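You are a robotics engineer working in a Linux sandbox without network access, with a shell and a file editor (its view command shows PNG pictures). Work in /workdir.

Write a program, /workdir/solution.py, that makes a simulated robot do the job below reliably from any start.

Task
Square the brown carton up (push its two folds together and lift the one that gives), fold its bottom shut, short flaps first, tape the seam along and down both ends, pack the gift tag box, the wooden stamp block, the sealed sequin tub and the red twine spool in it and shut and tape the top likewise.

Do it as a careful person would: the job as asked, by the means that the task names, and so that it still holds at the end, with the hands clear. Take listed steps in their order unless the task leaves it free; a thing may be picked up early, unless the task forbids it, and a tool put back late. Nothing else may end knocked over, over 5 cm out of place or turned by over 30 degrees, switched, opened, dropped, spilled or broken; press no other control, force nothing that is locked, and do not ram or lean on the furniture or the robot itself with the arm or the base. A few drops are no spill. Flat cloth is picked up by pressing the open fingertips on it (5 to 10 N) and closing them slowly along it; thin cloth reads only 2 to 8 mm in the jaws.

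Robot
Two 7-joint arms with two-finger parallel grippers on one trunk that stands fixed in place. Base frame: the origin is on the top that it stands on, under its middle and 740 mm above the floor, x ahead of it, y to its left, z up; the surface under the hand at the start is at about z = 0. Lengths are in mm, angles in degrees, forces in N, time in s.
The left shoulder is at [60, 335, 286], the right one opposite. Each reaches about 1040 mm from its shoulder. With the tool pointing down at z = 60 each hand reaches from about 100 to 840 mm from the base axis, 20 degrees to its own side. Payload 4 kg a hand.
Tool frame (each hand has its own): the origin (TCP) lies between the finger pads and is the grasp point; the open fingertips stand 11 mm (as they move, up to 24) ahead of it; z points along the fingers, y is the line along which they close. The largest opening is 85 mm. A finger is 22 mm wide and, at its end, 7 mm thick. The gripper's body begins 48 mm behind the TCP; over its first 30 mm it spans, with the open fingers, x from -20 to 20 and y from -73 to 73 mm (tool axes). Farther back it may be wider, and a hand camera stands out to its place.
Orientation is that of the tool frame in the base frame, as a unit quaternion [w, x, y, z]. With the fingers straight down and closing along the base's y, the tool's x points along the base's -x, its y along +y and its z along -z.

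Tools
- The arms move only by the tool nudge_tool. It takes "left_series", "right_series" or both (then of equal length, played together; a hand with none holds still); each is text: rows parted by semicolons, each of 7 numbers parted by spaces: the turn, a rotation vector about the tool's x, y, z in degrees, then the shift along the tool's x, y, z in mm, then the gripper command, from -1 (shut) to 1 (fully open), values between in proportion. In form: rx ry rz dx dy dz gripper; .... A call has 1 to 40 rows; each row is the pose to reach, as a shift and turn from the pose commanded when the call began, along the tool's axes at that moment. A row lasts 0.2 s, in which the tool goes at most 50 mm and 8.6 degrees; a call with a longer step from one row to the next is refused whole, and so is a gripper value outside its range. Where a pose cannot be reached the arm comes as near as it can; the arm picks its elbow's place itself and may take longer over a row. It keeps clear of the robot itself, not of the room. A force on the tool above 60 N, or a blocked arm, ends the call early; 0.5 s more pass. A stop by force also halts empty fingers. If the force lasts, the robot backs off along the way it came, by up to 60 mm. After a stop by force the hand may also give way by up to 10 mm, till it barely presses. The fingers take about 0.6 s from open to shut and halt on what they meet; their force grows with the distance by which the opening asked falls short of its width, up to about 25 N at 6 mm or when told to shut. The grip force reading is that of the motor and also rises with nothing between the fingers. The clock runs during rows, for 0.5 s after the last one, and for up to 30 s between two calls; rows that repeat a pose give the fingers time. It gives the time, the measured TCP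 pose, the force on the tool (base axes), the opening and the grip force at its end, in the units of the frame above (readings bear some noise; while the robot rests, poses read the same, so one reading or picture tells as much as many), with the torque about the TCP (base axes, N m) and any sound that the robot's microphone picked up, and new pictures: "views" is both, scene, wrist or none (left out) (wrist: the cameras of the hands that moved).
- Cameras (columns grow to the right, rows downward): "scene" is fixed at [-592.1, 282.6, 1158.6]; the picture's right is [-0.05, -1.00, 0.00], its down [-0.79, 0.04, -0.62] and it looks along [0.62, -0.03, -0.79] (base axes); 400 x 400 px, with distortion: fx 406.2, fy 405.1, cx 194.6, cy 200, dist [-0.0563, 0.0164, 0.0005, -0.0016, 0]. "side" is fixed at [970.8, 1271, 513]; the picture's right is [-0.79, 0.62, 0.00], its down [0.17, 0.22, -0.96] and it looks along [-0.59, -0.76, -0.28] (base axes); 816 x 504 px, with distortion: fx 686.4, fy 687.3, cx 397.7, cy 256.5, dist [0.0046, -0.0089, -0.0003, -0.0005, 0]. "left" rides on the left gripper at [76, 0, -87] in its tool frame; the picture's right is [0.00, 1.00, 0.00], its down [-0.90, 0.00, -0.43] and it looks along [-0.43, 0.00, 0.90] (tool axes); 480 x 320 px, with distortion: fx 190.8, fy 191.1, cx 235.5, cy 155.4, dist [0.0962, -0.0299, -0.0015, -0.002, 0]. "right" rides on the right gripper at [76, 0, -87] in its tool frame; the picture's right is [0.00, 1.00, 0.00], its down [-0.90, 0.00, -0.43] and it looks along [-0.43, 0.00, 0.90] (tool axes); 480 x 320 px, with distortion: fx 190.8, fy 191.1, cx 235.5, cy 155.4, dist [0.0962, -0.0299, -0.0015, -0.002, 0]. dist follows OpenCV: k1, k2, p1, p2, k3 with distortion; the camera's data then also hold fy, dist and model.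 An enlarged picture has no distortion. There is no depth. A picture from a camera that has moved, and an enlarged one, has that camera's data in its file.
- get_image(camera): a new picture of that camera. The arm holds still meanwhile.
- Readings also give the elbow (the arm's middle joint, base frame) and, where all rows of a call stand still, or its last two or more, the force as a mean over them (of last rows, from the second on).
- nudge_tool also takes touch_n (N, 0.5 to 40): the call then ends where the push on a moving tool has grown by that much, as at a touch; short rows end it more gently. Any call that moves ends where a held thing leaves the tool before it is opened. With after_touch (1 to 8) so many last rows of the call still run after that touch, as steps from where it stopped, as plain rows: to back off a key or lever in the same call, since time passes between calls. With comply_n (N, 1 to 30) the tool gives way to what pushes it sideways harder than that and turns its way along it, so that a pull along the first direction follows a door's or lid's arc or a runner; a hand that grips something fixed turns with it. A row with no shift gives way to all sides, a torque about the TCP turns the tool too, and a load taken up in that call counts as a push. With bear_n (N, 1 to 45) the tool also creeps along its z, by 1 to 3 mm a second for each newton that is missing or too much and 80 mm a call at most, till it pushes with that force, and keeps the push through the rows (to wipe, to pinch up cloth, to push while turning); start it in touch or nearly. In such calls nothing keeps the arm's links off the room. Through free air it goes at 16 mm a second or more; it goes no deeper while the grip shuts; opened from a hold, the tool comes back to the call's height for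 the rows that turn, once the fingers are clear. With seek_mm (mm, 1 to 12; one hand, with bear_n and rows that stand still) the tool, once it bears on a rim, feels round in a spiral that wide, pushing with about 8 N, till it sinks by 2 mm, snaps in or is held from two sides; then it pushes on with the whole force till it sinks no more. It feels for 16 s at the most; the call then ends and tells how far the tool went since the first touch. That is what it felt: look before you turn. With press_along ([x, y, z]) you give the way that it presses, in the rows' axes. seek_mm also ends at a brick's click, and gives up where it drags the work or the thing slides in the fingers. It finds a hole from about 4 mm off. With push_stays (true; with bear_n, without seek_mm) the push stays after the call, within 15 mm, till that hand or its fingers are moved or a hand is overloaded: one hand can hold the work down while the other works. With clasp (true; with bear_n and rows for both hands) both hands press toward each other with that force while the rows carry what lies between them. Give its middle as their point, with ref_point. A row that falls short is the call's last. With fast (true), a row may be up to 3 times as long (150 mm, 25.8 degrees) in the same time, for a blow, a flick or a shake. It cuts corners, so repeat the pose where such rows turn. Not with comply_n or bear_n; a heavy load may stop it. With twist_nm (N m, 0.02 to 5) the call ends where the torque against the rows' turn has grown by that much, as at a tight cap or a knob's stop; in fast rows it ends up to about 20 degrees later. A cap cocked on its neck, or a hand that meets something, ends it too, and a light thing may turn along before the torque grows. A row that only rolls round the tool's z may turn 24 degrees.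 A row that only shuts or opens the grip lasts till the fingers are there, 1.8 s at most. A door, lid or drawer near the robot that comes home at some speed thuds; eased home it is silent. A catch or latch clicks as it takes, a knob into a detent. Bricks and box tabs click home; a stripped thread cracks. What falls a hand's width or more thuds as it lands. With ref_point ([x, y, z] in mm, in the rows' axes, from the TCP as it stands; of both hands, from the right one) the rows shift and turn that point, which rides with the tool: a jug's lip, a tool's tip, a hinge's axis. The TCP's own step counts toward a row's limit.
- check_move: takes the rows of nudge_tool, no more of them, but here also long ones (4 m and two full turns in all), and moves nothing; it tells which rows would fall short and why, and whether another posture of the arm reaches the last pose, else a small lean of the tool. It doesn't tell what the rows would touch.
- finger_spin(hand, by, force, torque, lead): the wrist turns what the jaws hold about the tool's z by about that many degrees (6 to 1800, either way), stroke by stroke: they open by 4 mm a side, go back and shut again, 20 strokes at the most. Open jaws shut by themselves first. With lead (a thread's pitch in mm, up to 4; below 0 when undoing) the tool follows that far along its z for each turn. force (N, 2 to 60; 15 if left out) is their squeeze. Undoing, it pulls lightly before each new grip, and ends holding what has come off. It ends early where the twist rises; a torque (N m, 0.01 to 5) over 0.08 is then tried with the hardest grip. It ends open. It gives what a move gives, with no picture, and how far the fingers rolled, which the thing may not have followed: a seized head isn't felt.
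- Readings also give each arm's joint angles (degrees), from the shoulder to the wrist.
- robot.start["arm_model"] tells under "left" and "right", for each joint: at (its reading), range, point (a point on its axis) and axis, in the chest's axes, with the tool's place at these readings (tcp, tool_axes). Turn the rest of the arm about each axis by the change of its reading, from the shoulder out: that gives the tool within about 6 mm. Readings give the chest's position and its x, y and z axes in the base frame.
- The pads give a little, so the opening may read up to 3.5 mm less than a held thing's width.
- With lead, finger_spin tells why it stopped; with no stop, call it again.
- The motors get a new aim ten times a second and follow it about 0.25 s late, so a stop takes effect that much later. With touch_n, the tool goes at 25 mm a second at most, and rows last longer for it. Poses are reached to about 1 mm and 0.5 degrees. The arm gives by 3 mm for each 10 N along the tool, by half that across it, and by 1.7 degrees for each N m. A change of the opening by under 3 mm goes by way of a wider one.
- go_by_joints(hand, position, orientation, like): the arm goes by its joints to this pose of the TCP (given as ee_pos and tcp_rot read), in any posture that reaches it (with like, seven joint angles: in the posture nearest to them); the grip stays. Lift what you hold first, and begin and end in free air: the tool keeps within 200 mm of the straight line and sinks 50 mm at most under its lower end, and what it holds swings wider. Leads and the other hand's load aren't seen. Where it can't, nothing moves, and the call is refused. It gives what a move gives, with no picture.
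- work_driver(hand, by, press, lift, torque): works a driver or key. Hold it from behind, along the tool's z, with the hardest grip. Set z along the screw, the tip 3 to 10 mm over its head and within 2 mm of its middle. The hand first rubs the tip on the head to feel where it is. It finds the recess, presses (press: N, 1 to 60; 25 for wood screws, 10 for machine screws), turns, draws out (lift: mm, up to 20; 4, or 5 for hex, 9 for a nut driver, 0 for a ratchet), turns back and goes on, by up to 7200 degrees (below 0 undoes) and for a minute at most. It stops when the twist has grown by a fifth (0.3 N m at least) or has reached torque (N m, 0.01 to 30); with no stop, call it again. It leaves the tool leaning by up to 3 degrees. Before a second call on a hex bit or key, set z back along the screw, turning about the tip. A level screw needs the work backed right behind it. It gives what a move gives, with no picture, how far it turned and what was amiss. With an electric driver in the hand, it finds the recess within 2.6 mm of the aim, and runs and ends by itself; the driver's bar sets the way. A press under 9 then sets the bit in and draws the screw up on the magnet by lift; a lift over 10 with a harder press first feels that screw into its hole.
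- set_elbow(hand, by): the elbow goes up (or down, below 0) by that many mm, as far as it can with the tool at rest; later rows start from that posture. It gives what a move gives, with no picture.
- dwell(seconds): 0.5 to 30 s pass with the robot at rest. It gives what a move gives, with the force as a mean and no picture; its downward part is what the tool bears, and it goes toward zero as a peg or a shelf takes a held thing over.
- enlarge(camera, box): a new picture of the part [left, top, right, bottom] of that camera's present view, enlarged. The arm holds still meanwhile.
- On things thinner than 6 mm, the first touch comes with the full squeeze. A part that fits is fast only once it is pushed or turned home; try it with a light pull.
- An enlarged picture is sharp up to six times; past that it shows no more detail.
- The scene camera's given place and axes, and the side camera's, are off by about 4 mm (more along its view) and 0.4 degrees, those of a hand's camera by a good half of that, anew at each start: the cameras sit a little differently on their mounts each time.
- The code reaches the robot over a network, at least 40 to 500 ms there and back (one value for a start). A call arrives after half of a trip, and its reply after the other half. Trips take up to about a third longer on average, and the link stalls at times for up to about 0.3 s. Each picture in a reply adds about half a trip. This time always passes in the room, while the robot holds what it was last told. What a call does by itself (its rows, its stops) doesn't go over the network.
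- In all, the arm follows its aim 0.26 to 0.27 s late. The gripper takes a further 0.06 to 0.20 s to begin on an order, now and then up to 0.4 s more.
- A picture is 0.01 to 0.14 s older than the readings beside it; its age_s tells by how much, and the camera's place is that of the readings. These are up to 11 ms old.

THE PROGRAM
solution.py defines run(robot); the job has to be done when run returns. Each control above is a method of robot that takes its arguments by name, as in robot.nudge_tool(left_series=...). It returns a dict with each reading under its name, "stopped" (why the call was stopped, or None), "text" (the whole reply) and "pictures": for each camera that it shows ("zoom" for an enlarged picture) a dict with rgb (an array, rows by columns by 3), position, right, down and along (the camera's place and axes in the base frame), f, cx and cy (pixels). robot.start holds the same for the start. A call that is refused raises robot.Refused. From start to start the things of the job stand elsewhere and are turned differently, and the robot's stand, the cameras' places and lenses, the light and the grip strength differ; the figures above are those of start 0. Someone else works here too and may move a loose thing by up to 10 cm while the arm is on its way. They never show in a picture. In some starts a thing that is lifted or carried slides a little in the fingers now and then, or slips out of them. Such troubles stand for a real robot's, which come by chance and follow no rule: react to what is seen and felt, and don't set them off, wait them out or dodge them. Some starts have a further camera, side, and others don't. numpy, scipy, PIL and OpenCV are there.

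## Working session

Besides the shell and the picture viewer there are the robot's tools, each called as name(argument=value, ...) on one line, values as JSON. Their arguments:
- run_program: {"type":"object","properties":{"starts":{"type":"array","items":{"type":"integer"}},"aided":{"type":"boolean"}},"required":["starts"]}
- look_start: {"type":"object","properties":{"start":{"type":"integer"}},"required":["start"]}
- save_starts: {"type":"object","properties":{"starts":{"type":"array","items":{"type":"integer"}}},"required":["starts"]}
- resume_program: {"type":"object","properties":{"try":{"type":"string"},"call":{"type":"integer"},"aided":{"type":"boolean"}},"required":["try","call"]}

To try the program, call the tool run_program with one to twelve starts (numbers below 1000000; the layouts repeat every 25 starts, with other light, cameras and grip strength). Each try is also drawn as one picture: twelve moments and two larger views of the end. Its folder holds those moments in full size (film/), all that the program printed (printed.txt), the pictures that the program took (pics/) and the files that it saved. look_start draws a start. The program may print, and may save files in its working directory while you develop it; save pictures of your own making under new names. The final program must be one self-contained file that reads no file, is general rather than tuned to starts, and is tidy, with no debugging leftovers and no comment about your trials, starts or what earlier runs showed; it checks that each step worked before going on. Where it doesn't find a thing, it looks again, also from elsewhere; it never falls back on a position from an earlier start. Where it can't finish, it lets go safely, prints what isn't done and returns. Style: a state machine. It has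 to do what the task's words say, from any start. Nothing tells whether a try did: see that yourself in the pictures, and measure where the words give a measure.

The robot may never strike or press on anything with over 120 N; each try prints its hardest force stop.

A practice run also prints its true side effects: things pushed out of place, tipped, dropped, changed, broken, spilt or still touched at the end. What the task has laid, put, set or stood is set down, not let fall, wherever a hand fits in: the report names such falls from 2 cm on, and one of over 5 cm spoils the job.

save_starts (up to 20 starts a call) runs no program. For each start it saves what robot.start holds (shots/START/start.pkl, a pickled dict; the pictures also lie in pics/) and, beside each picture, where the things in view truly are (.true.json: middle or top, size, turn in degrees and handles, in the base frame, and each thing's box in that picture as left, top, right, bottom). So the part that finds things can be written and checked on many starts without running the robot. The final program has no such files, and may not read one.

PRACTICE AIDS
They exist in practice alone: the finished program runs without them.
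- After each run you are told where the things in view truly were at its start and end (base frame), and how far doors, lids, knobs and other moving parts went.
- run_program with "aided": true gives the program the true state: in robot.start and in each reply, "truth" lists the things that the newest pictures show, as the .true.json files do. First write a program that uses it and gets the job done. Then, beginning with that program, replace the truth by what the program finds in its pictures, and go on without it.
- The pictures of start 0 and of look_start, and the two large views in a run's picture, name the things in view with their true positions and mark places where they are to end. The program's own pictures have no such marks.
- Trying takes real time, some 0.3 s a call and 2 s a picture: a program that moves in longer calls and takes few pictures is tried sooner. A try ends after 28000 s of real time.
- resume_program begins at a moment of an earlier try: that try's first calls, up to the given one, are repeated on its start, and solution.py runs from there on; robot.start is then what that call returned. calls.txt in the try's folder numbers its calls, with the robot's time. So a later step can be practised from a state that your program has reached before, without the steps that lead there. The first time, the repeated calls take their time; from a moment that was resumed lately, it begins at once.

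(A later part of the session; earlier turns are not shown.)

```bash
cd /workdir; sed -n 260,570p src/g_job.py
```

```text
            raise Trouble('the fingers land on something beside the rim')
        rig.grip(hand, SHUT)
        if not 1.2 < hand.width < 9:
            raise Trouble('the rim is not in the fingers')
        rig.go(hand, *[pose[:2] for pose in poses[1:]], mm=12, deg=3)
        rig.grip(hand, 24)
        self.rise(hand, 110)
        self.tray, self.items = goal, {name: goal.along_with(tray, spot) for name, spot in self.items.items()}
        self.furnish()

    def carry_carton(self, stance):
        """Lifts the carton between the fingertips and sets it down at the station, in that stance.

        To roll it by a quarter turn about its length, both hands spin about their own axes.
        """
        rig, hands, carton = self.rig, (self.left, self.right), self.carton
        spin = SPIN * (stance != self.stance)
        low, down = STANCES[self.stance][0], STANCES[stance][0]
        high = ROLL_HEIGHT if spin else low + 12
        firsts = []

        def play(*stops, **options):
            poses = [[clasp_pose(spot, side, height, first + turn, gap) for spot, height, turn, gap in stops]
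                     for side, first in zip((1, -1), firsts)]
            return rig.move(dict(zip(hands, poses)), **options)

        def squeeze():
            return (self.left.force - self.right.force) @ carton.x / 2

        way = [(carton, low + 110, 0, 30), (carton, low, 0, 18), (carton, low, 0, 0), (carton, high, 0, 0)]
        way += [(STATION, high, turn, 0) for turn in sweep(0, spin * 1.08, 8)]
        way += [(STATION, down, spin, 0), (STATION, down, spin, 20), (STATION, down + 110, spin, 40)]
        for hand, side in zip(hands, (1, -1)):
            starts = (-55, -45, -70, -85, -100) if spin else (0, 45, -45, 90, -90)
            choices = [[clasp_pose(spot, side, height, first + turn, gap) for spot, height, turn, gap in way]
                       for first in starts]
            number = rig.best(hand, choices, ignoring=('carton', 'other arm'))
            if number is None:
                raise NoWay(f'the {hand.name} hand cannot clasp the carton there')
            rig.travel(hand, choices[number], ignoring=('carton', 'other arm'))
            firsts.append(starts[number])
        if play(way[1], touch_n=5):
            raise Trouble('the hands land on the carton')
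        gap = -1.0
        for _ in range(5):
            play((carton, low, 0, gap), mm=5)
            if squeeze() > 6.5:
                break
            gap -= min(3.0, (8 - squeeze()) / 2)
        else:
            raise Trouble('the hands find no hold on the carton')
        play((carton, high, 0, gap), *[(STATION, high, turn, gap) for turn in sweep(0, spin, 8)], mm=15)
        held = squeeze() > 3
        for _ in range(3 * bool(spin and held)):
            tilt = find_tilt([rig.sight(hand) for hand in hands], STATION, stance)
            print('tilt', tilt, 'spin', spin, 'squeeze', squeeze())
            if tilt is None or abs(tilt) < 2.5:
                break
            spin = np.clip(spin - tilt * SPIN / 90, SPIN - 35, SPIN + 25)
            play((STATION, high, spin, gap))
        if held:
            play((STATION, down + 12, spin, gap), mm=15)
            play((STATION, down - 3, spin, gap), mm=5)
        play((STATION, down - 3 if held else high, spin, 20), mm=5)
        play((STATION, max(down, high - 70) + 110, spin, 40))
        self.carton = STATION

    def lift_gun(self, hand):
        rig, gun = self.rig, self.gun
        grip = gun_grip_pose(gun)
        self.reach(hand, [(grip[0] + UP * 110, grip[1], 52), grip, shifted(grip, UP * 160)], ignoring=('gun',))
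        rig.go(hand, shifted(grip, UP * 50))
        if rig.go(hand, grip, touch_n=8) and hand.pose[0][2] > grip[0][2] + 6:
            raise Trouble('the fingers land on the tape gun')
        rig.grip(hand, SHUT)
        if abs(hand.width - HANDLE) > 5:
            raise Trouble('the handle is not in the fingers')
        hand.load, hand.weight, self.gun = GUN_IN_HAND, GUN_WEIGHT, None
        self.gun_home, self.gun_rest = self.gun_home or gun, gun
        self.furnish()
        rig.go(hand, *rig.choose(hand, gun_lifts(gun), enough=15, least=-30, like=hand.q)[1:], mm=15)

    def lay_gun(self, hand, spot):
        rig = self.rig
        ways = [way[::-1] for way in gun_lifts(spot)]
        *down, grip = rig.choose(hand, ways, enough=15, least=-30, ignoring=('other arm',))
        self.reach(hand, down)
        rig.go(hand, *down[1:], mm=20)
        rig.go(hand, shifted(grip, UP * -6), touch_n=5)
        hand.load, hand.weight, self.gun = None, 0.0, spot
        rig.grip(hand, 52)
        rig.go(hand, shifted(grip, UP * 110))
        self.furnish()


# ---------------------------------------------------------------------------------------------- the job

class Job(Worker):
    """The state machine. Each state is a method that returns the name of the next one."""

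    VISITS = 6          # how often a state may be entered before the job has got any further

    def __init__(self, robot):
        super().__init__(robot)
        self.done = []
        self.tilt, self.strokes, self.former = 0, 0, None

    def run(self, state='survey'):
        visits = collections.Counter()
        while state:
            stage = state, self.stance, len(self.done)
            visits[stage] += 1
            if visits[stage] > self.VISITS * (3 if state == 'review' else 1):
                state = 'give_up'
            try:
                state = self.enter(state)
            except Trouble as trouble:
                print(f'{state}: {trouble}')
                state = 'recover'

    def enter(self, state):
        return getattr(self, state)()

    def to_pack(self):
        return [item for item in ITEMS if item.name not in self.done]

    def leaflet_in_way(self):
        places = [STATION.outline(*STANDING)] + ([self.tray_home.outline(*TRAY)] if 'top' in self.done else [])
        return any(apart(place, self.leaflet.outline(*LEAFLET))
                   < min(apart(place, self.leaflet_goal.outline(*LEAFLET)) - 10, 40) for place in places)

    # ------------------------------------------------------------------ states: deciding and recovering

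    def review(self):
        """Sees what has come of the carton, and names the step that is due."""
        if self.left.load is GUN_IN_HAND or self.right.load is GUN_IN_HAND:
            return 'put_gun_down'
        if self.left.load is not None:
            return 'stow'
        if not self.leaflet:
            return 'survey'
        if self.stance in STANCES and 'top' not in self.done:
            self.look_at_carton(self.former)
            self.former = None
        if self.leaflet_in_way():
            return 'shift_leaflet'
        if not self.gun:
            return 'seek_gun'
        if 'top' in self.done:
            return 'return_gun'
        if self.stance == 'flat':
            return 'clear_tray'
        if self.stance not in SHUTTING or SHUTTING[self.stance] in self.done:
            return 'roll'
        if not self.carton.near(STATION, 22, 9):
            return 'centre_carton'
        if self.stance == 'upright' and self.to_pack():
            return 'pick'
        if min(self.flaps[:2]) < 55:
            return 'splay_long' if 3.5 < max(self.flaps[2:]) < 30 else 'fold_short'
        return 'fold_long' if min(self.flaps[2:]) < 35 else 'take_gun'

    def recover(self):
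        """After trouble: gets the hands clear, and sees whether the leaflet still stands where it did."""
        for hand in (self.left, self.right):
            if hand.load is not None and hand.width < 8:
                hand.load, hand.weight = None, 0.0
            self.back_off(hand)
        if self.leaflet and (self.left.load is None or self.right.load is None):
            self.look_at_leaflet()
        return 'review'

    def give_up(self):
        """Sets down what the hands hold, takes them clear and tells what is left."""
        for hand in (self.left, self.right):
            try:
                if hand.load is GUN_IN_HAND:
                    self.lay_gun(hand, self.gun_rest)
                elif hand.load is not None:
                    self.rig.go(hand, shifted(hand.pose, -UP * hand.pose[0][2]), touch_n=4)
                    hand.load = None
                self.back_off(hand)
            except Trouble as trouble:
                print(f'giving up: {trouble}')
        steps_left = [text for step, text in STEPS.items() if step not in self.done]
        print('Not done:', '; '.join(steps_left))

    def finish(self):
        self.rest(self.left)
        self.rest(self.right)
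        print('The carton is packed, shut and taped.')

    # ------------------------------------------------------------------ states: getting ready

    def survey(self):
        """Finds the bench, then the leaflet, the flat carton and the tray on it."""
        left, feet = self.left, vec(self.left.chain.base, self.right.chain.base)
        self.furnish()
        self.rise(left, max(0, 380 - left.pose[0][2]))
        if not self.bench:
            views = self.views_of(feet[0] + vec(360, 90, 0), 530, left, 100)
            self.bench = self.look('bench', views, lambda sight: find_bench(sight, feet)).spot
            self.furnish()
        middle = self.bench.moved(np.mean(BENCH[0]), np.mean(BENCH[1]))
        views = self.views_of(middle.at(y=90), 520, left, middle.yaw + 90) + self.views_round((-640, -400))
        seen = {}

        def find(sight):
            for name, finder in (('leaflet', find_leaflet), ('carton', find_sleeve)):
                seen[name] = seen.get(name) or finder(sight, middle, 330)
            return all(seen.values())

        self.look('leaflet and the carton', views, find)
        self.leaflet, self.carton = seen['leaflet'].spot, seen['carton'].spot
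        self.leaflet_goal = leaflet_place(self.leaflet)
        self.furnish()
        return 'review'

    def shift_leaflet(self):
        """Pinches the leaflet's board and slides it to where it leaves room for the work."""
        rig, leaflet, goal = self.rig, self.leaflet, self.leaflet_goal
        choices = [[(grip[0] - grip[1][:, 2] * 48, grip[1], 44), grip, end, shifted(end, end[1][:, 2] * -48)]
                   for grip, end in zip(leaflet_grips(leaflet), leaflet_grips(goal))]
        options = [(hand, rig.best(hand, choices, least=4, ignoring=('leaflet', 'other arm')))
                   for hand in (self.right, self.left)]
        hand, number = next((option for option in options if option[1] is not None), (None, None))
        if hand is None:
            raise NoWay('no hand can take hold of the leaflet')
        _, grip, end, away = choices[number]
        self.reach(hand, choices[number], ignoring=('leaflet',))
        if rig.go(hand, grip, touch_n=3):
            raise Trouble('the fingers land on the leaflet')
        rig.grip(hand, SHUT)
        print('board', hand.width, hand.force)
        rig.go(hand, end, mm=6, deg=2)
        print('board', hand.width, hand.force)
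        rig.grip(hand, 44)
        rig.go(hand, away, mm=15)
        self.leaflet = goal
        self.furnish()
        self.look_at_leaflet()
        return 'review'

    def seek_gun(self):
        first = self.bench.local(self.gun_rest.centre)[:2] if self.gun_rest else (BENCH[0][0], 0)
        self.gun = self.look('tape gun', self.views_round(first), lambda sight: find_gun(sight, share=.5)).spot
        self.furnish()
        return 'review'

    def clear_tray(self):
        """Slides the tray out of the way of the work, until it is seen to be."""
        tray = self.look_at_tray(ITEMS)
        self.tray_home = self.tray_home or tray
        goal = self.floor.parking(tray, self.carton)
        if goal.near(tray, 25, 8):
            return 'place_flat'
        self.slide_tray(goal)
        return 'clear_tray'

    def place_flat(self):
        """Slides the flat carton to where there is room to open it, until it is seen to be there."""
        flat = self.look_at_sleeve((0, 30, 55, 80) if self.opened > 8 else (0,))
        if self.leaflet_in_way():
            return 'shift_leaflet'
        goal = self.floor.flat_place()
        if self.opened > 8 or flat.near(goal, 18, 4) and apart(flat.outline(*FLAT), self.floor.leaflet) > 5:
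            return 'square_up'
        way = self.floor.way(FLAT, flat, goal, [self.tray.outline(*TRAY)])
        points = (-60, 0), (-160, 0), (20, 0), (70, 0), (0, -70), (0, 70), (70, -70), (-160, -70), (-160, 70)
        self.drag((self.right, self.left), way, [(x, y, 8) for x, y in points])
        return 'place_flat'

    # ------------------------------------------------------------------ states: the carton

    def square_up(self):
        """Pushes the folds together, lifts the one that gives and folds the carton past square, as it springs back."""
        rig, left, right, flat = self.rig, self.left, self.right, self.carton
        slide = np.clip(flat.local(STATION.at(x=55))[0], -135, 0)
        ajar = self.opened * (self.opened > 8)
        route = [(ajar, 0, 0), (40, 0, 0), (58, 20, .2 * slide), (90, 38, .4 * slide), (FOLD_PAST, FOLD_PAST - 88, slide)]
        route[1:] = [stage for stage in route[1:] if stage[0] > ajar + 5]
        lowering = [fold_poses(flat, 116, tipped, slide)[0] for tipped in sweep(34, 1, 3)]
        outline_poses = [fold_poses(flat, *stage) for stage in route]
        for hand, side, poses in zip((left, right), (1, -1), zip(*outline_poses)):
            ahead = [*poses, *lowering[-1:] * (hand is left)]
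            rig.travel(hand, [shifted(poses[0], flat.x * side * 14 + UP * 130), *ahead], ignoring=('other arm',))
        start = outline_poses[0]
        self.feel_bench(left, shifted(start[0], flat.x * 14))
        if ajar:
            rig.go(right, shifted(start[1], flat.x * -14), mm=15)
        else:
            self.feel_bench(right, shifted(start[1], flat.x * -14))
        rig.go(left, shifted(left.pose, flat.x * -14), mm=6)
        if not rig.go(right, shifted(right.pose, flat.x * 40), touch_n=2 if ajar else 6):
            raise Trouble('the fingertips do not meet the fold')
        flat, self.opened = flat.moved(x=BITE), 45

        def follow(*corners):
            stages = np.concatenate([np.linspace(a, b, int(np.abs(np.subtract(b, a)).max() / 4) + 2)[1:]
                                     for a, b in zip(corners, corners[1:])])
            rig.move(dict(zip((left, right), zip(*[fold_poses(flat, *stage, BITE) for stage in stages]))))

        if not ajar:
            low = right.pose
            rig.go(right, *[low] * 10, shifted(low, UP * 54), mm=3, bear_n=33, press_along=(flat.x @ low[1]).tolist())
            follow((22, 0, 0), route[1])
            if -right.force @ flat.x > 24:
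                raise Trouble('the fold did not give')
            del route[0]
        self.carton = flat.moved(x=slide / 2)
        follow(*route)
```

```bash
cd /workdir; sed -n 570,880p src/g_job.py; cat dev/build.py dev/overlay.py
```

```text
        follow(*route)
        if -right.force @ flat.x < 3:
            raise Trouble('the carton has slipped from between the hands')
        rig.wait(6)
        follow(route[-1], (116, 36, slide))
        lowering = [shifted(pose, flat.x * BITE) for pose in lowering]
        rig.move({left: lowering, right: steps(right.pose, shifted(right.pose, flat.x * -50), len(lowering))})
        rig.go(left, shifted(left.pose, flat.x * 25 + UP * 15), shifted(left.pose, flat.x * 60 + UP * 180), mm=25)
        self.carton = flat.moved(x=slide)
        return 'check_square'

    def check_square(self):
        self.rig.scenery['carton'] = carton_solids(self.carton, 'tube')
        sleeve = self.look_at_sleeve((88, 60))
        print('opened', self.opened)
        if self.opened < 75:
            return 'square_up'
        self.carton, self.stance = sleeve.moved(x=-SHORT_WALL / 2 * cos(self.opened)), 'tube'
        self.done.append('square')
        self.furnish()
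        return 'roll'

    def roll(self):
        """Turns the carton on by a quarter turn about its length."""
        stances = list(STANCES)
        after = stances[stances.index(self.stance) + 1]
        former, self.former = (self.stance, (90,) * 4 if self.stance == 'bottom up' else (0,) * 4), (after, (0,) * 4)
        self.carry_carton(after)
        self.stance, self.flaps, self.former = after, (0,) * 4, former
        self.furnish()
        return 'review'

    def centre_carton(self):
        self.carry_carton(self.stance)
        self.furnish()
        return 'review'

    def splay_long(self):
        """Bends the long flaps outward a little, so that the short ones pass between them."""
        carton, middle = self.carton, STANCES[self.stance][0]
        for hand, side, angle in zip((self.left, self.right), (1, -1), self.flaps[2:]):
            choices = [edge_poses(carton, middle, side, x * side, leaning(heading(carton.yaw + lean), 12 * side,
                                                                         camera=heading(carton.yaw + camera)), angle, -12)
                       for x, lean, camera in itertools.product((30, 60), (0, 60), (90, -90))]
            above, *poses = self.rig.choose(hand, [[shifted(poses[0], UP * 40), *poses] for poses in choices],
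                                            ignoring=('carton', 'other arm'), enough=12)
            self.reach(hand, [above, *poses], ignoring=('carton',))
            self.draw_flap(hand, poses)
            self.rise(hand, 50)
        self.look_at_carton()
        return 'fold_short'

    def fold_short(self):
        """Folds both short flaps in at once, so that the carton stays where it is."""
        rig, hands = self.rig, (self.left, self.right)
        carton, middle, last = self.carton, STANCES[self.stance][0], SHORT_FLAP_PAST[self.stance]
        paths = {}
        for hand, side in zip(hands, (1, -1)):
            choices = [short_flap_poses(carton, middle, side, spin, last) for spin in (0, 45, -45, 90, -90)]
            choices = [[shifted(poses[0], UP * 70), *poses] for poses in choices]
            paths[hand] = rig.choose(hand, choices, ignoring=('carton', 'other arm'))
            rig.travel(hand, paths[hand], ignoring=('carton', 'other arm'))
        jammed = rig.move(paths, mm=20, touch_n=12)
        if not jammed:
            rig.wait(7)
            self.flaps = (81, 81, *self.flaps[2:])
        rig.move({hand: [shifted(hand.pose, UP * 50 + carton.x * side * 15), shifted(hand.pose, UP * 120 + carton.x * side * 90)]
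                  for hand, side in zip(hands, (1, -1))}, mm=20)
        if jammed:
            self.look_at_carton()
        return 'splay_long' if jammed else 'review'

    def fold_long(self):
        """The left hand holds the short flaps down till the right has folded a long flap over them; then the other."""
        rig, left, right = self.rig, self.left, self.right
        carton, middle, back = self.carton, STANCES[self.stance][0], self.flaps[3]
        standing = back < 35
        if standing:
            above, astride = astride_pose(carton, middle, 105), astride_pose(carton, middle, -10)
            self.reach(left, [above, astride], ignoring=('carton',))
            rig.go(left, astride_pose(carton, middle, 45))
            rig.go(left, astride, mm=10)
        choices = []
        for x, lean, camera in itertools.product((-55, -75), (-115, -150), (-90, 90)):
            orientation = leaning(heading(carton.yaw + lean), 16, camera=heading(carton.yaw + camera))
            edge = edge_poses(carton, middle, -1, x, orientation, back, 42) if standing else []
            over = long_flap_poses(carton, middle, -1, x, orientation, 55 if standing else 35, 68)
            choices.append([shifted([*edge, *over][0], UP * 40), *edge, *over])
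        poses = rig.choose(right, choices, ignoring=('carton',), enough=12)
        rig.travel(right, poses, ignoring=('carton', 'other arm'))
        if standing:
            self.draw_flap(right, poses[1:-4])
        rig.go(right, *poses[-4 if standing else 1:], mm=6)
        self.flaps = (*self.flaps[:3], 53)
        if standing:
            self.rise(left, 115)
        x = carton.local(right.pose[0] + right.pose[1][:, 2] * tip_reach(SHUT))[0]
        rig.go(right, *long_flap_poses(carton, middle, -1, x, right.pose[1], 70, 92))
        self.press(right, -UP, 12, 2)
        front = long_flap_poses(carton, middle, 1, -5, leaning(carton.x, 25), min(self.flaps[2], 45) - 26, 92)
        rig.travel(left, [shifted(front[0], UP * 55), *front], ignoring=('carton', 'other arm'))
        rig.go(left, *front, mm=20)
        self.flaps = 81, 81, 53, 53
        self.press(left, -UP, 8, 2)
        rig.wait(5)
        rig.move({hand: [shifted(hand.pose, UP * 30 + carton.y * side * 25),
                         shifted(hand.pose, UP * 100 + (carton.x * 50 + carton.y * 25) * side)]
                  for hand, side in ((left, 1), (right, -1))}, mm=20)
        return 'review'

    # ------------------------------------------------------------------ states: taping

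    def stroke_tilt(self):
        """How far back the tape gun has to tilt for the left arm to run it over the carton, or None if it cannot."""
        strokes = [stroke_poses(self.carton, STANCES[self.stance][0] + LID, tilt) for tilt in range(9)]
        return self.rig.best(self.left, strokes, enough=9, least=0, ignoring=('carton', 'other arm'), like=STROKE_POSTURES,
                             shape=np.r_[hand_balls(HANDLE), GUN_IN_HAND])

    def take_gun(self):
        """The left hand takes the tape gun up; the right one brings it over if it lies too far off."""
        if self.stroke_tilt() is None:
            return 'centre_carton'
        if norm(self.gun.centre - self.left.chain.base) > 680:
            return 'bring_gun'
        self.look_at_gun(self.left)
        self.lift_gun(self.left)
        return 'hold_seam'

    def bring_gun(self):
        others = [STATION.outline((-170, 170), (-130, 150)), self.tray.outline(*TRAY)]
        self.look_at_gun(self.right)
        self.lift_gun(self.right)
        self.lay_gun(self.right, self.floor.nearest_free(GUN, HANDOVER, others))
        return 'take_gun'

    def hold_seam(self):
        """The left hand brings the gun to the carton, and the right one presses both long flaps down."""
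        rig, hand = self.rig, self.right
        carton, lid = self.look_at_carton(), STANCES[self.stance][0] + LID
        self.tilt = self.stroke_tilt()
        if self.tilt is None:
            return 'put_gun_down'
        stroke = stroke_poses(carton, lid, self.tilt)
        print('tilt', self.tilt)
        self.reach(self.left, stroke, ignoring=('carton',), like=STROKE_POSTURES)
        poses = [seam_pose(carton, lid + 100, OPEN), seam_pose(carton, lid, 30), aside_pose(carton, lid + 25),
                 aside_pose(carton, lid)]
        later = [self.left.chain.swept(self.left.q, stroke[:-1], self.left.shape())]
        rig.travel(hand, poses, ignoring=('carton', 'other arm'), later=later)
        rig.go(hand, seam_pose(carton, lid + 55, OPEN))
        rig.go(hand, *[seam_pose(carton, lid + height, opening)
                       for height, opening in zip(np.linspace(50, -4, 12), np.linspace(OPEN, 34, 12))])
        self.hold_down(hand, 24)
        return 'tape'

    def tape(self):
        """Runs the gun up one end wall, along the seam and down the other end wall, and cuts the tape."""
        rig, left, right, carton = self.rig, self.left, self.right, self.carton
        lid = STANCES[self.stance][0] + LID
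        wall, top = HALF_LENGTH + ROLLER_RADIUS, lid + ROLLER_RADIUS

        def roller(*points, **options):
            return rig.go(left, *[roller_pose(carton, *point, self.tilt) for point in points], **options)

        rig.heard.clear()
        roller((-wall - 14, lid - TAIL, -30))
        if not roller((-wall + 16, lid - TAIL, -30), touch_n=3):
            raise Trouble('the roller does not meet the carton')
        near = (left.pose[0] - roller_pose(carton, 0, lid - TAIL, -30, self.tilt)[0]) @ carton.x
        touch = near
        near += self.press(left, carton.x, 8, .8)
        print('wall', touch, near)
        roller((near, lid - 5, -30), (near, top, -26), (near + 9, top, -22), mm=5, deg=2)
        top -= self.press(left, -UP, 10, 3.5)
        roller((-65, top, -10), mm=5, deg=2)
        print('top', top - lid, rig.heard)
        if 'rip' not in rig.heard:
            raise Trouble('the tape does not take')

        rig.go(right, shifted(right.measured, UP * 25), (*aside_pose(carton, lid + 25)[:2], right.opening))
        rig.grip(right, SHUT)
        rig.go(right, aside_pose(carton, lid - 6), mm=8)
        self.hold_down(right, 24)

        far = near + 2 * wall - 6
        roller((0, top, 0), mm=8, deg=3)
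        rig.elbow_to(left, STROKE_ELBOW)
        roller((50, top, 10), (far - 14, top, 40), mm=8, deg=3)
        roller((far - 3, top, 45), (far, lid, 48), (far - 3, lid - 8, 48), mm=4, deg=3)
        far -= 3
        far -= self.press(left, -carton.x, 9, .9)
        print('far', far, rig.heard)
        roller((far, lid - TAIL, 48), mm=5)
        roller((far + 3, lid - TAIL, 32), deg=3)
        roller((far + 45, lid - 35, 35), (far + 70, lid + 50, 35), mm=20)
        print(rig.heard)
        rig.go(right, shifted(right.pose, UP * 25), shifted(right.pose, UP * 80 - carton.x * 70))
        self.flaps, self.strokes = (81, 81, 90, 90), self.strokes + 1
        return 'put_gun_down'

    def put_gun_down(self):
        self.lay_gun(self.left if self.left.load is GUN_IN_HAND else self.right, self.gun_rest)
        return 'check_tape' if self.strokes else 'review'

    def check_tape(self):
        """Looks at each end of the carton: the tape has to lie along the seam and down the end wall."""
        carton, lid = self.look_at_carton(), STANCES[self.stance][0] + LID
        sound = min(self.flaps[2:]) > 75
        for hand, side in ((self.left, 1), (self.right, -1)):
            corner = carton.at(side * HALF_LENGTH, 0, lid)
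            seam = carton.place([(side * x, 0, lid + 2) for x in range(0, 105, 8)])
            tail = carton.place([(side * (HALF_LENGTH + 2), 0, lid - down) for down in range(8, 37, 4)])
            poses = [view_from(corner, distance, carton.yaw + 90 - side * turn, lean)
                     for lean, turn, distance in itertools.product((30, 20), (90, 65, 115), (250, 200))]
            sight = self.look('end of the carton', [(hand, corner, poses)], lambda sight: sight)
            print('taped', side, [taped(sight, points, carton.y * 48) for points in (seam, tail)])
            sound = sound and all(taped(sight, points, carton.y * 48) for points in (seam, tail))
        if not sound:
            print(f'check_tape: the tape is not seen all along the {SHUTTING[self.stance]} seam and down its ends')
        if sound or self.strokes > 2 and min(self.flaps[2:]) > 75:
            self.done.append(SHUTTING[self.stance])
            self.strokes = 0
        return 'review'

    # ------------------------------------------------------------------ states: packing and tidying

    def pick(self):
        """Takes the next thing up from the tray."""
        rig, hand, item = self.rig, self.left, self.to_pack()[0]
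        guess = self.items.get(item.name, self.tray)
        views = self.views_of(guess.at(z=item.size[2]), 260, hand) + self.views_round(self.bench.local(guess.centre)[:2])
        spot = self.items[item.name] = self.look(item.name, views, lambda sight: find_item(sight, item, guess, 200)).spot
        self.furnish()
        opening, names = item.size[1] + 16, tuple(self.items)
        others = [solid for name in ('carton', *names) if name != item.name for solid in rig.scenery[name]]
        facing = bearing(packing_poses(self.carton, item)[0][1][:, 0])
        sides = sorted(spot.yaw + np.arange(0, 360, item.symmetry or 30), key=lambda side: abs(wrap(side - facing)))
        grips = [(*item.grip(Spot(spot.centre, side), TRAY_FLOOR), opening) for side in sides]
        grips.sort(key=lambda grip: -min(8, hand_room(grip, opening, others)) // 2)
        above, grip = rig.choose(hand, [[shifted(grip, UP * 110), grip] for grip in grips], ignoring=names, enough=12)
        self.reach(hand, [above, grip], ignoring=names)
        seen = find_item(rig.sight(hand), item, spot)
        if not seen or not seen.spot.near(spot, 8):
            return 'pick'
        grip = shifted(grip, (seen.spot.centre - spot.centre) * .7)
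        rig.go(hand, shifted(grip, UP * 55))
        if rig.go(hand, grip, touch_n=6) and hand.pose[0][2] > grip[0][2] + 7:
            raise Trouble(f'the fingers land on something beside the {item.name}')
        rig.grip(hand, SHUT)
        print('width', hand.width)
        if abs(hand.width - item.size[1]) > 6:
            raise Trouble(f'the {item.name} is not in the fingers')
        hand.load = item.in_hand()
        del self.items[item.name]
        self.furnish()
        rig.go(hand, above[:2], mm=25)
        return 'stow'

    def stow(self):
        """Sets the thing that the left hand holds down in the carton."""
        rig, hand, item = self.rig, self.left, self.to_pack()[0]
        over, inside, near, down = packing_poses(self.carton, item)
        self.reach(hand, [over, inside, near, down], ignoring=('carton',), shape=hand_balls(item.size[1]))
        if rig.go(hand, inside, near, touch_n=6):
            rig.go(hand, over, mm=25)
            self.look_at_carton()
            return 'stow'
        touched = rig.go(hand, shifted(down, UP * -14), touch_n=4)
        print('set', touched, hand.measured[0][2] - down[0][2])
        if not touched or abs(hand.width - item.size[1]) > 6:
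            raise Trouble(f'the {item.name} does not come to stand')
        hand.load = None
        rig.grip(hand, item.size[1] + 12)
        rig.go(hand, shifted(hand.pose, UP * 45), inside, over, mm=25)
        self.done.append(item.name)
        return 'review'

    def return_gun(self):
        """The right hand takes the tape gun home if it is not there."""
        if not self.gun.near(self.gun_home, 30, 15):
            hand = self.right if norm(self.gun_home.centre - self.left.chain.base) > 680 else self.left
            self.look_at_gun(hand)
            self.lift_gun(hand)
            self.lay_gun(hand, self.gun_home)
        return 'make_way'

    def make_way(self):
        """Slides the finished carton off the tray's own place, until it is seen to be."""
        carton, tray = self.look_at_carton(), self.tray.outline(*TRAY)
        goal = self.floor.nearest_free(STANDING, carton, [hull(np.r_[tray, self.tray_home.outline(*TRAY)])])
        if goal.near(carton, 8, 8):
            return 'return_tray'
        way = self.floor.way(STANDING, carton, goal, [tray, *self.floor.posts])
        self.drag((self.left, self.right), way, [(x, 0, 2 * LID + 3) for x in (0, 40, -40)])
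        return 'make_way'

    def return_tray(self):
        if self.look_at_tray([]).near(self.tray_home, 15, 8):
            self.done.append('tidy')
            return 'finish'
        self.slide_tray(self.tray_home)
        return 'return_tray'


def run(robot):
    Job(robot).run()
#!/usr/bin/env python3
"""build.py [final] [truth] [quiet] [tries=N] [stop=state[:n]] [from=RUN:CALL] [extra=file]"""
import sys, glob, pickle, os, py_compile
os.chdir('/workdir'); A = dict((a.split('=') + [True])[:2] for a in sys.argv[1:])
text = ''.join(open(f).read() for f in sorted(glob.glob('src/[a-z]_*.py')))
if 'final' not in A:
    resume = ''
    if 'from' in A:
        run, call = A['from'].split(':'); d = glob.glob('runs/%s*' % run)[0]; m = sorted(glob.glob('%s/mem%03d_*.pkl' % (d, int(call))), key=os.path.getmtime)[-1]
        n = d.split('start')[1]; st = [f for f in sorted(glob.glob('runs/*_start%s/start.pkl' % n))][-1]
        resume = pickle.dumps((pickle.load(open(st, 'rb')), pickle.load(open(m, 'rb')))).hex(); print(m)
    stop = (A['stop'].split(':') + [1])[:2] if 'stop' in A else None
    if stop: stop[1] = int(stop[1])
    text += '\nSTATE = %r' % A.get('state')
    text += '\nTRUTH, VERBOSE, TRIES, STOP = %r, %r, %d, %r\nRESUME = %r\n' % ('truth' in A, 'quiet' not in A, int(A.get('tries', 99)), stop, resume) + open('dev/overlay.py').read()
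    if 'extra' in A: text += open(A['extra']).read()
open('solution.py', 'w').write(text); py_compile.compile('solution.py', doraise=True)


# ================================================================ development overlay
import pickle, os, time
from PIL import Image
np.set_printoptions(precision=1, suppress=True, linewidth=170)
DEV = dict(n=0, truth={}, shots=0, job=None, t=0, fresh={})
import builtins
def print(*a, loud=False, **k):
    if _mock() or loud or (a and isinstance(a[0], str) and not a[0].startswith(('#', '==', ' ')) and ': ' in a[0]): builtins.print(*a)
    if not _mock():
        with open('log.txt', 'a') as f: builtins.print(*a, file=f)
def uv(p): return vec((p[0]+p[1])/2**.5,(p[0]-p[1])/2**.5,p[2])
def _note(r):
    if r.get('truth'): DEV['fresh']={t['name']:t for t in r['truth']}; DEV['truth'].update(DEV['fresh'])
_call = Rig.call
def call(self, control, **k):
    DEV['n'] += 1
    r = _call(self, control, **k); _note(r); DEV['t'] = r.get('t', DEV['t'])
    if control == 'get_image' and not _mock():
        h = getattr(self, k['camera']); j = DEV['job']
        pickle.dump(dict(kind=DEV['entered'][-1], view=r['pictures'][h.name], truth=DEV['fresh'], all=DEV['truth'], hand=h.name, pose=h.measured, width=h.width, slips=list(h.eye.slips),
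                         args={k: _code(v) for k, v in vars(j).items() if k not in ('rig', 'left', 'right')}), open('w%03d_%s.pkl' % (DEV['n'], DEV['entered'][-1]), 'wb'))
    if control in ('nudge_tool', 'go_by_joints', 'dwell', 'set_elbow') and VERBOSE:
        extra = ' | '.join(l for l in r['text'].split('\n') if l and not l.startswith(('t:', 'left_', 'right_', 'chest', 'pictures', 'left joints', 'right joints', 'hardest', 'stops so')))
        extra = extra.replace('the force on the tool changed by as much as was asked', 'touch').split('; the commanded')[0] + (' heard' + extra.split('heard')[1] if 'heard' in extra and '; the commanded' in extra else '')
        for h in (self.left, self.right):
            if h.name + '_series' in k or k.get('hand') == h.name or control == 'dwell':
                print('#%d t%.0f %s %s' % (DEV['n'], DEV['t'], control[0], h.name[0]), uv(h.measured[0]), 'F', uv(h.force), 'w%.0f' % h.width, np.round(h.q).astype(int), 'oF %s' % uv(o.force) if norm((o := self.left if h is self.right else self.right).force) > 2.5 and o.name + '_series' not in k else '', extra[:200]); extra = ''
    return r
Rig.call = call
def _code(v):
    if isinstance(v, Spot): return ('spot', v.centre.tolist(), v.yaw)
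    if isinstance(v, dict): return {k: _code(x) for k, x in v.items()}
    return v
def _decode(v):
    if isinstance(v, tuple) and v and isinstance(v[0], str) and v[0] == 'spot': return Spot(v[1], v[2])
    if isinstance(v, dict): return {k: _decode(x) for k, x in v.items()}
    return v
def brief():
    out = []
    for n, t in sorted(DEV['fresh'].items()):
        if 'now' in t:
            if abs(t['now']) > 1.5 and 'back wall' not in n and 'right wall' not in n: out.append('%s=%g' % (n.replace('brown carton ', '').replace(' flap', '').replace('bottom', 'B').replace('top', 'T'), t['now']))
        elif n == 'brown carton': out.append('carton %s yaw %d tilt %d' % (np.round(uv(t['centre'])).astype(int).tolist(), t['yaw'], t['tilt']))
    print('    truth:', ', '.join(out))
def snap(name, P=None, size=520, cam=None):
    job = DEV['job']; rig = job.rig
    if _mock(): return
    cams = DEV['cams']; cam = cam if cam in cams else 'side' if 'side' in cams else 'scene'; c = cams[cam]
    P = STATION.at(z=130) if P is None else P
    d = P - c['position']; z = d @ c['along']; u = vec(c['cx'] + c['f'] * (d @ c['right']) / z, c['cy'] + c['f'] * (d @ c['down']) / z)
    H, W = {'scene': (400, 400), 'side': (504, 816)}[cam]; r = min(size / 2 * c['f'] / z, H / 2); a = W / H
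    u = np.clip(u, [r * a, r], [W - r * a, H - r])
    p = rig.call('enlarge', camera=cam, box=[int(x) for x in (u[0] - r * a, u[1] - r, u[0] + r * a, u[1] + r)])['pictures']['zoom']
    Image.fromarray(p['rgb']).save('s%03d_%s.png' % (DEV['n'], name)); brief()
_enter = Job.enter
def enter(self, state):
    DEV['job'] = self
    memory = dict(state=state, n=DEV['n'], truth=DEV['truth'], job={k: _code(v) for k, v in vars(self).items() if k not in ('rig', 'left', 'right', 'floor')},
                  slips={h.name: h.eye.slips for h in (self.left, self.right)}, hands={h.name: (h.pose, h.opening, h.load, h.weight) for h in (self.left, self.right)})
    if not _mock(): pickle.dump(memory, open('mem%03d_%s.pkl' % (DEV['n'], state), 'wb'))
    print('== %s at call %d, t %.0f cpu %.0f' % (state, DEV['n'], DEV['t'], time.process_time()))
    DEV['entered'] = DEV.get('entered', []) + [state]
    if STOP and DEV['entered'].count(STOP[0]) >= STOP[1]:
        snap('end')
        return None
    if state == 'recover':
        DEV['troubles'] = DEV.get('troubles', 0) + 1; snap('trouble')
        if DEV['troubles'] >= TRIES: return None
    return _enter(self, state)
Job.enter = enter
def _spot(name, turn=0):
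    t = DEV['truth'][name]; return Spot(t['centre'], t['yaw'] + turn)
def _mock(): return DEV.get('mock', False)
def _diff(a, name, turn=0, period=360):
    if name not in DEV['fresh']: return ''
    t = DEV['truth'][name]; b = Spot(t['handles'][0], t['yaw']) if 'gun' in name or 'dispenser' in name else _spot(name, turn)
    return 'err %s' % np.r_[b.local(a.centre)[:2], wrap(a.yaw - b.yaw, period or 1)]
_look = Worker.look
def look(self, what, views, find):
    n = DEV['n']; found = r = _look(self, what, views, find); stance = None
    if isinstance(r, tuple): r, stance = r
    if isinstance(r, Match) and not _mock():
        e = ''
        if stance and 'brown carton' in DEV['fresh']:
            t = DEV['truth']['brown carton']; s = Spot(t['centre'], r.spot.yaw + wrap(t['yaw'] - r.spot.yaw, 180))
            s = s.moved(-75 * cos(DEV['truth'].get('brown carton left wall', {}).get('now', 90)), {'bottom up': -77, 'upright': 77}.get(stance, 0))
            e = 'err %s' % np.r_[s.local(r.spot.centre)[:2], wrap(r.spot.yaw - s.yaw)]
        elif what == 'carton': e = _diff(r.spot, 'brown carton', 180)
        elif what == 'tray': e = _diff(r.spot, 'order tray', 0, 180)
        elif what == 'leaflet': e = _diff(r.spot, 'carton leaflet', 180)
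        elif what == 'tape gun': e = ''.join(_diff(r.spot, n) for n in DEV['fresh'] if 'gun' in n or 'dispenser' in n)
        elif what in DEV['fresh']: e = _diff(r.spot, what, 0, next(i for i in ITEMS if i.name == what).symmetry)
        print('    seen', what, stance or '', uv(r.spot.centre)[:2], 'yaw %.1f' % r.spot.yaw, r.shape if len(r.shape) else '', 'share %.2f n %d' % (r.share, r.count), e)
        if what == 'carton': brief()
    return found
Worker.look = look
def run(robot):
    DEV['mock'] = type(robot).__name__ == 'Mock'
    if RESUME:
        start, memory = pickle.loads(bytes.fromhex(RESUME)); robot.start.setdefault('arm_model', start['arm_model'])
        DEV['cams'] = start['pictures']
    else:
        DEV['cams'] = robot.start['pictures']
        if not _mock(): pickle.dump(dict(arm_model=robot.start['arm_model'], pictures={k: {a: b for a, b in c.items() if a != 'rgb'} for k, c in robot.start['pictures'].items()}), open('start.pkl', 'wb'))
    _note(robot.start); job = DEV['job'] = Job(robot); state = 'survey'
    if RESUME:
        vars(job).update(_decode(memory['job'])); DEV['n'] = memory['n']; DEV['truth'] = memory['truth']; state = STATE or memory['state']
        for h in (job.left, job.right):
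            h.pose, h.opening, h.load, h.weight = memory['hands'][h.name]; h.read(robot.start)
            if h.weight: h.load = GUN_IN_HAND
            h.eye.slips = memory.get('slips', {}).get(h.name, h.eye.slips)
        job.leaflet_goal = job.leaflet_goal or job.leaflet
        if job.stance != 'flat' and 'square' not in job.done: job.done.insert(0, 'square')
        job.furnish()
    if 'SETUP' in globals(): state = SETUP(job) or state
    job.run(state)
    print('== over at call %d, t %.0f' % (DEV['n'], DEV['t']), DEV['entered'][-1], loud=True)
```

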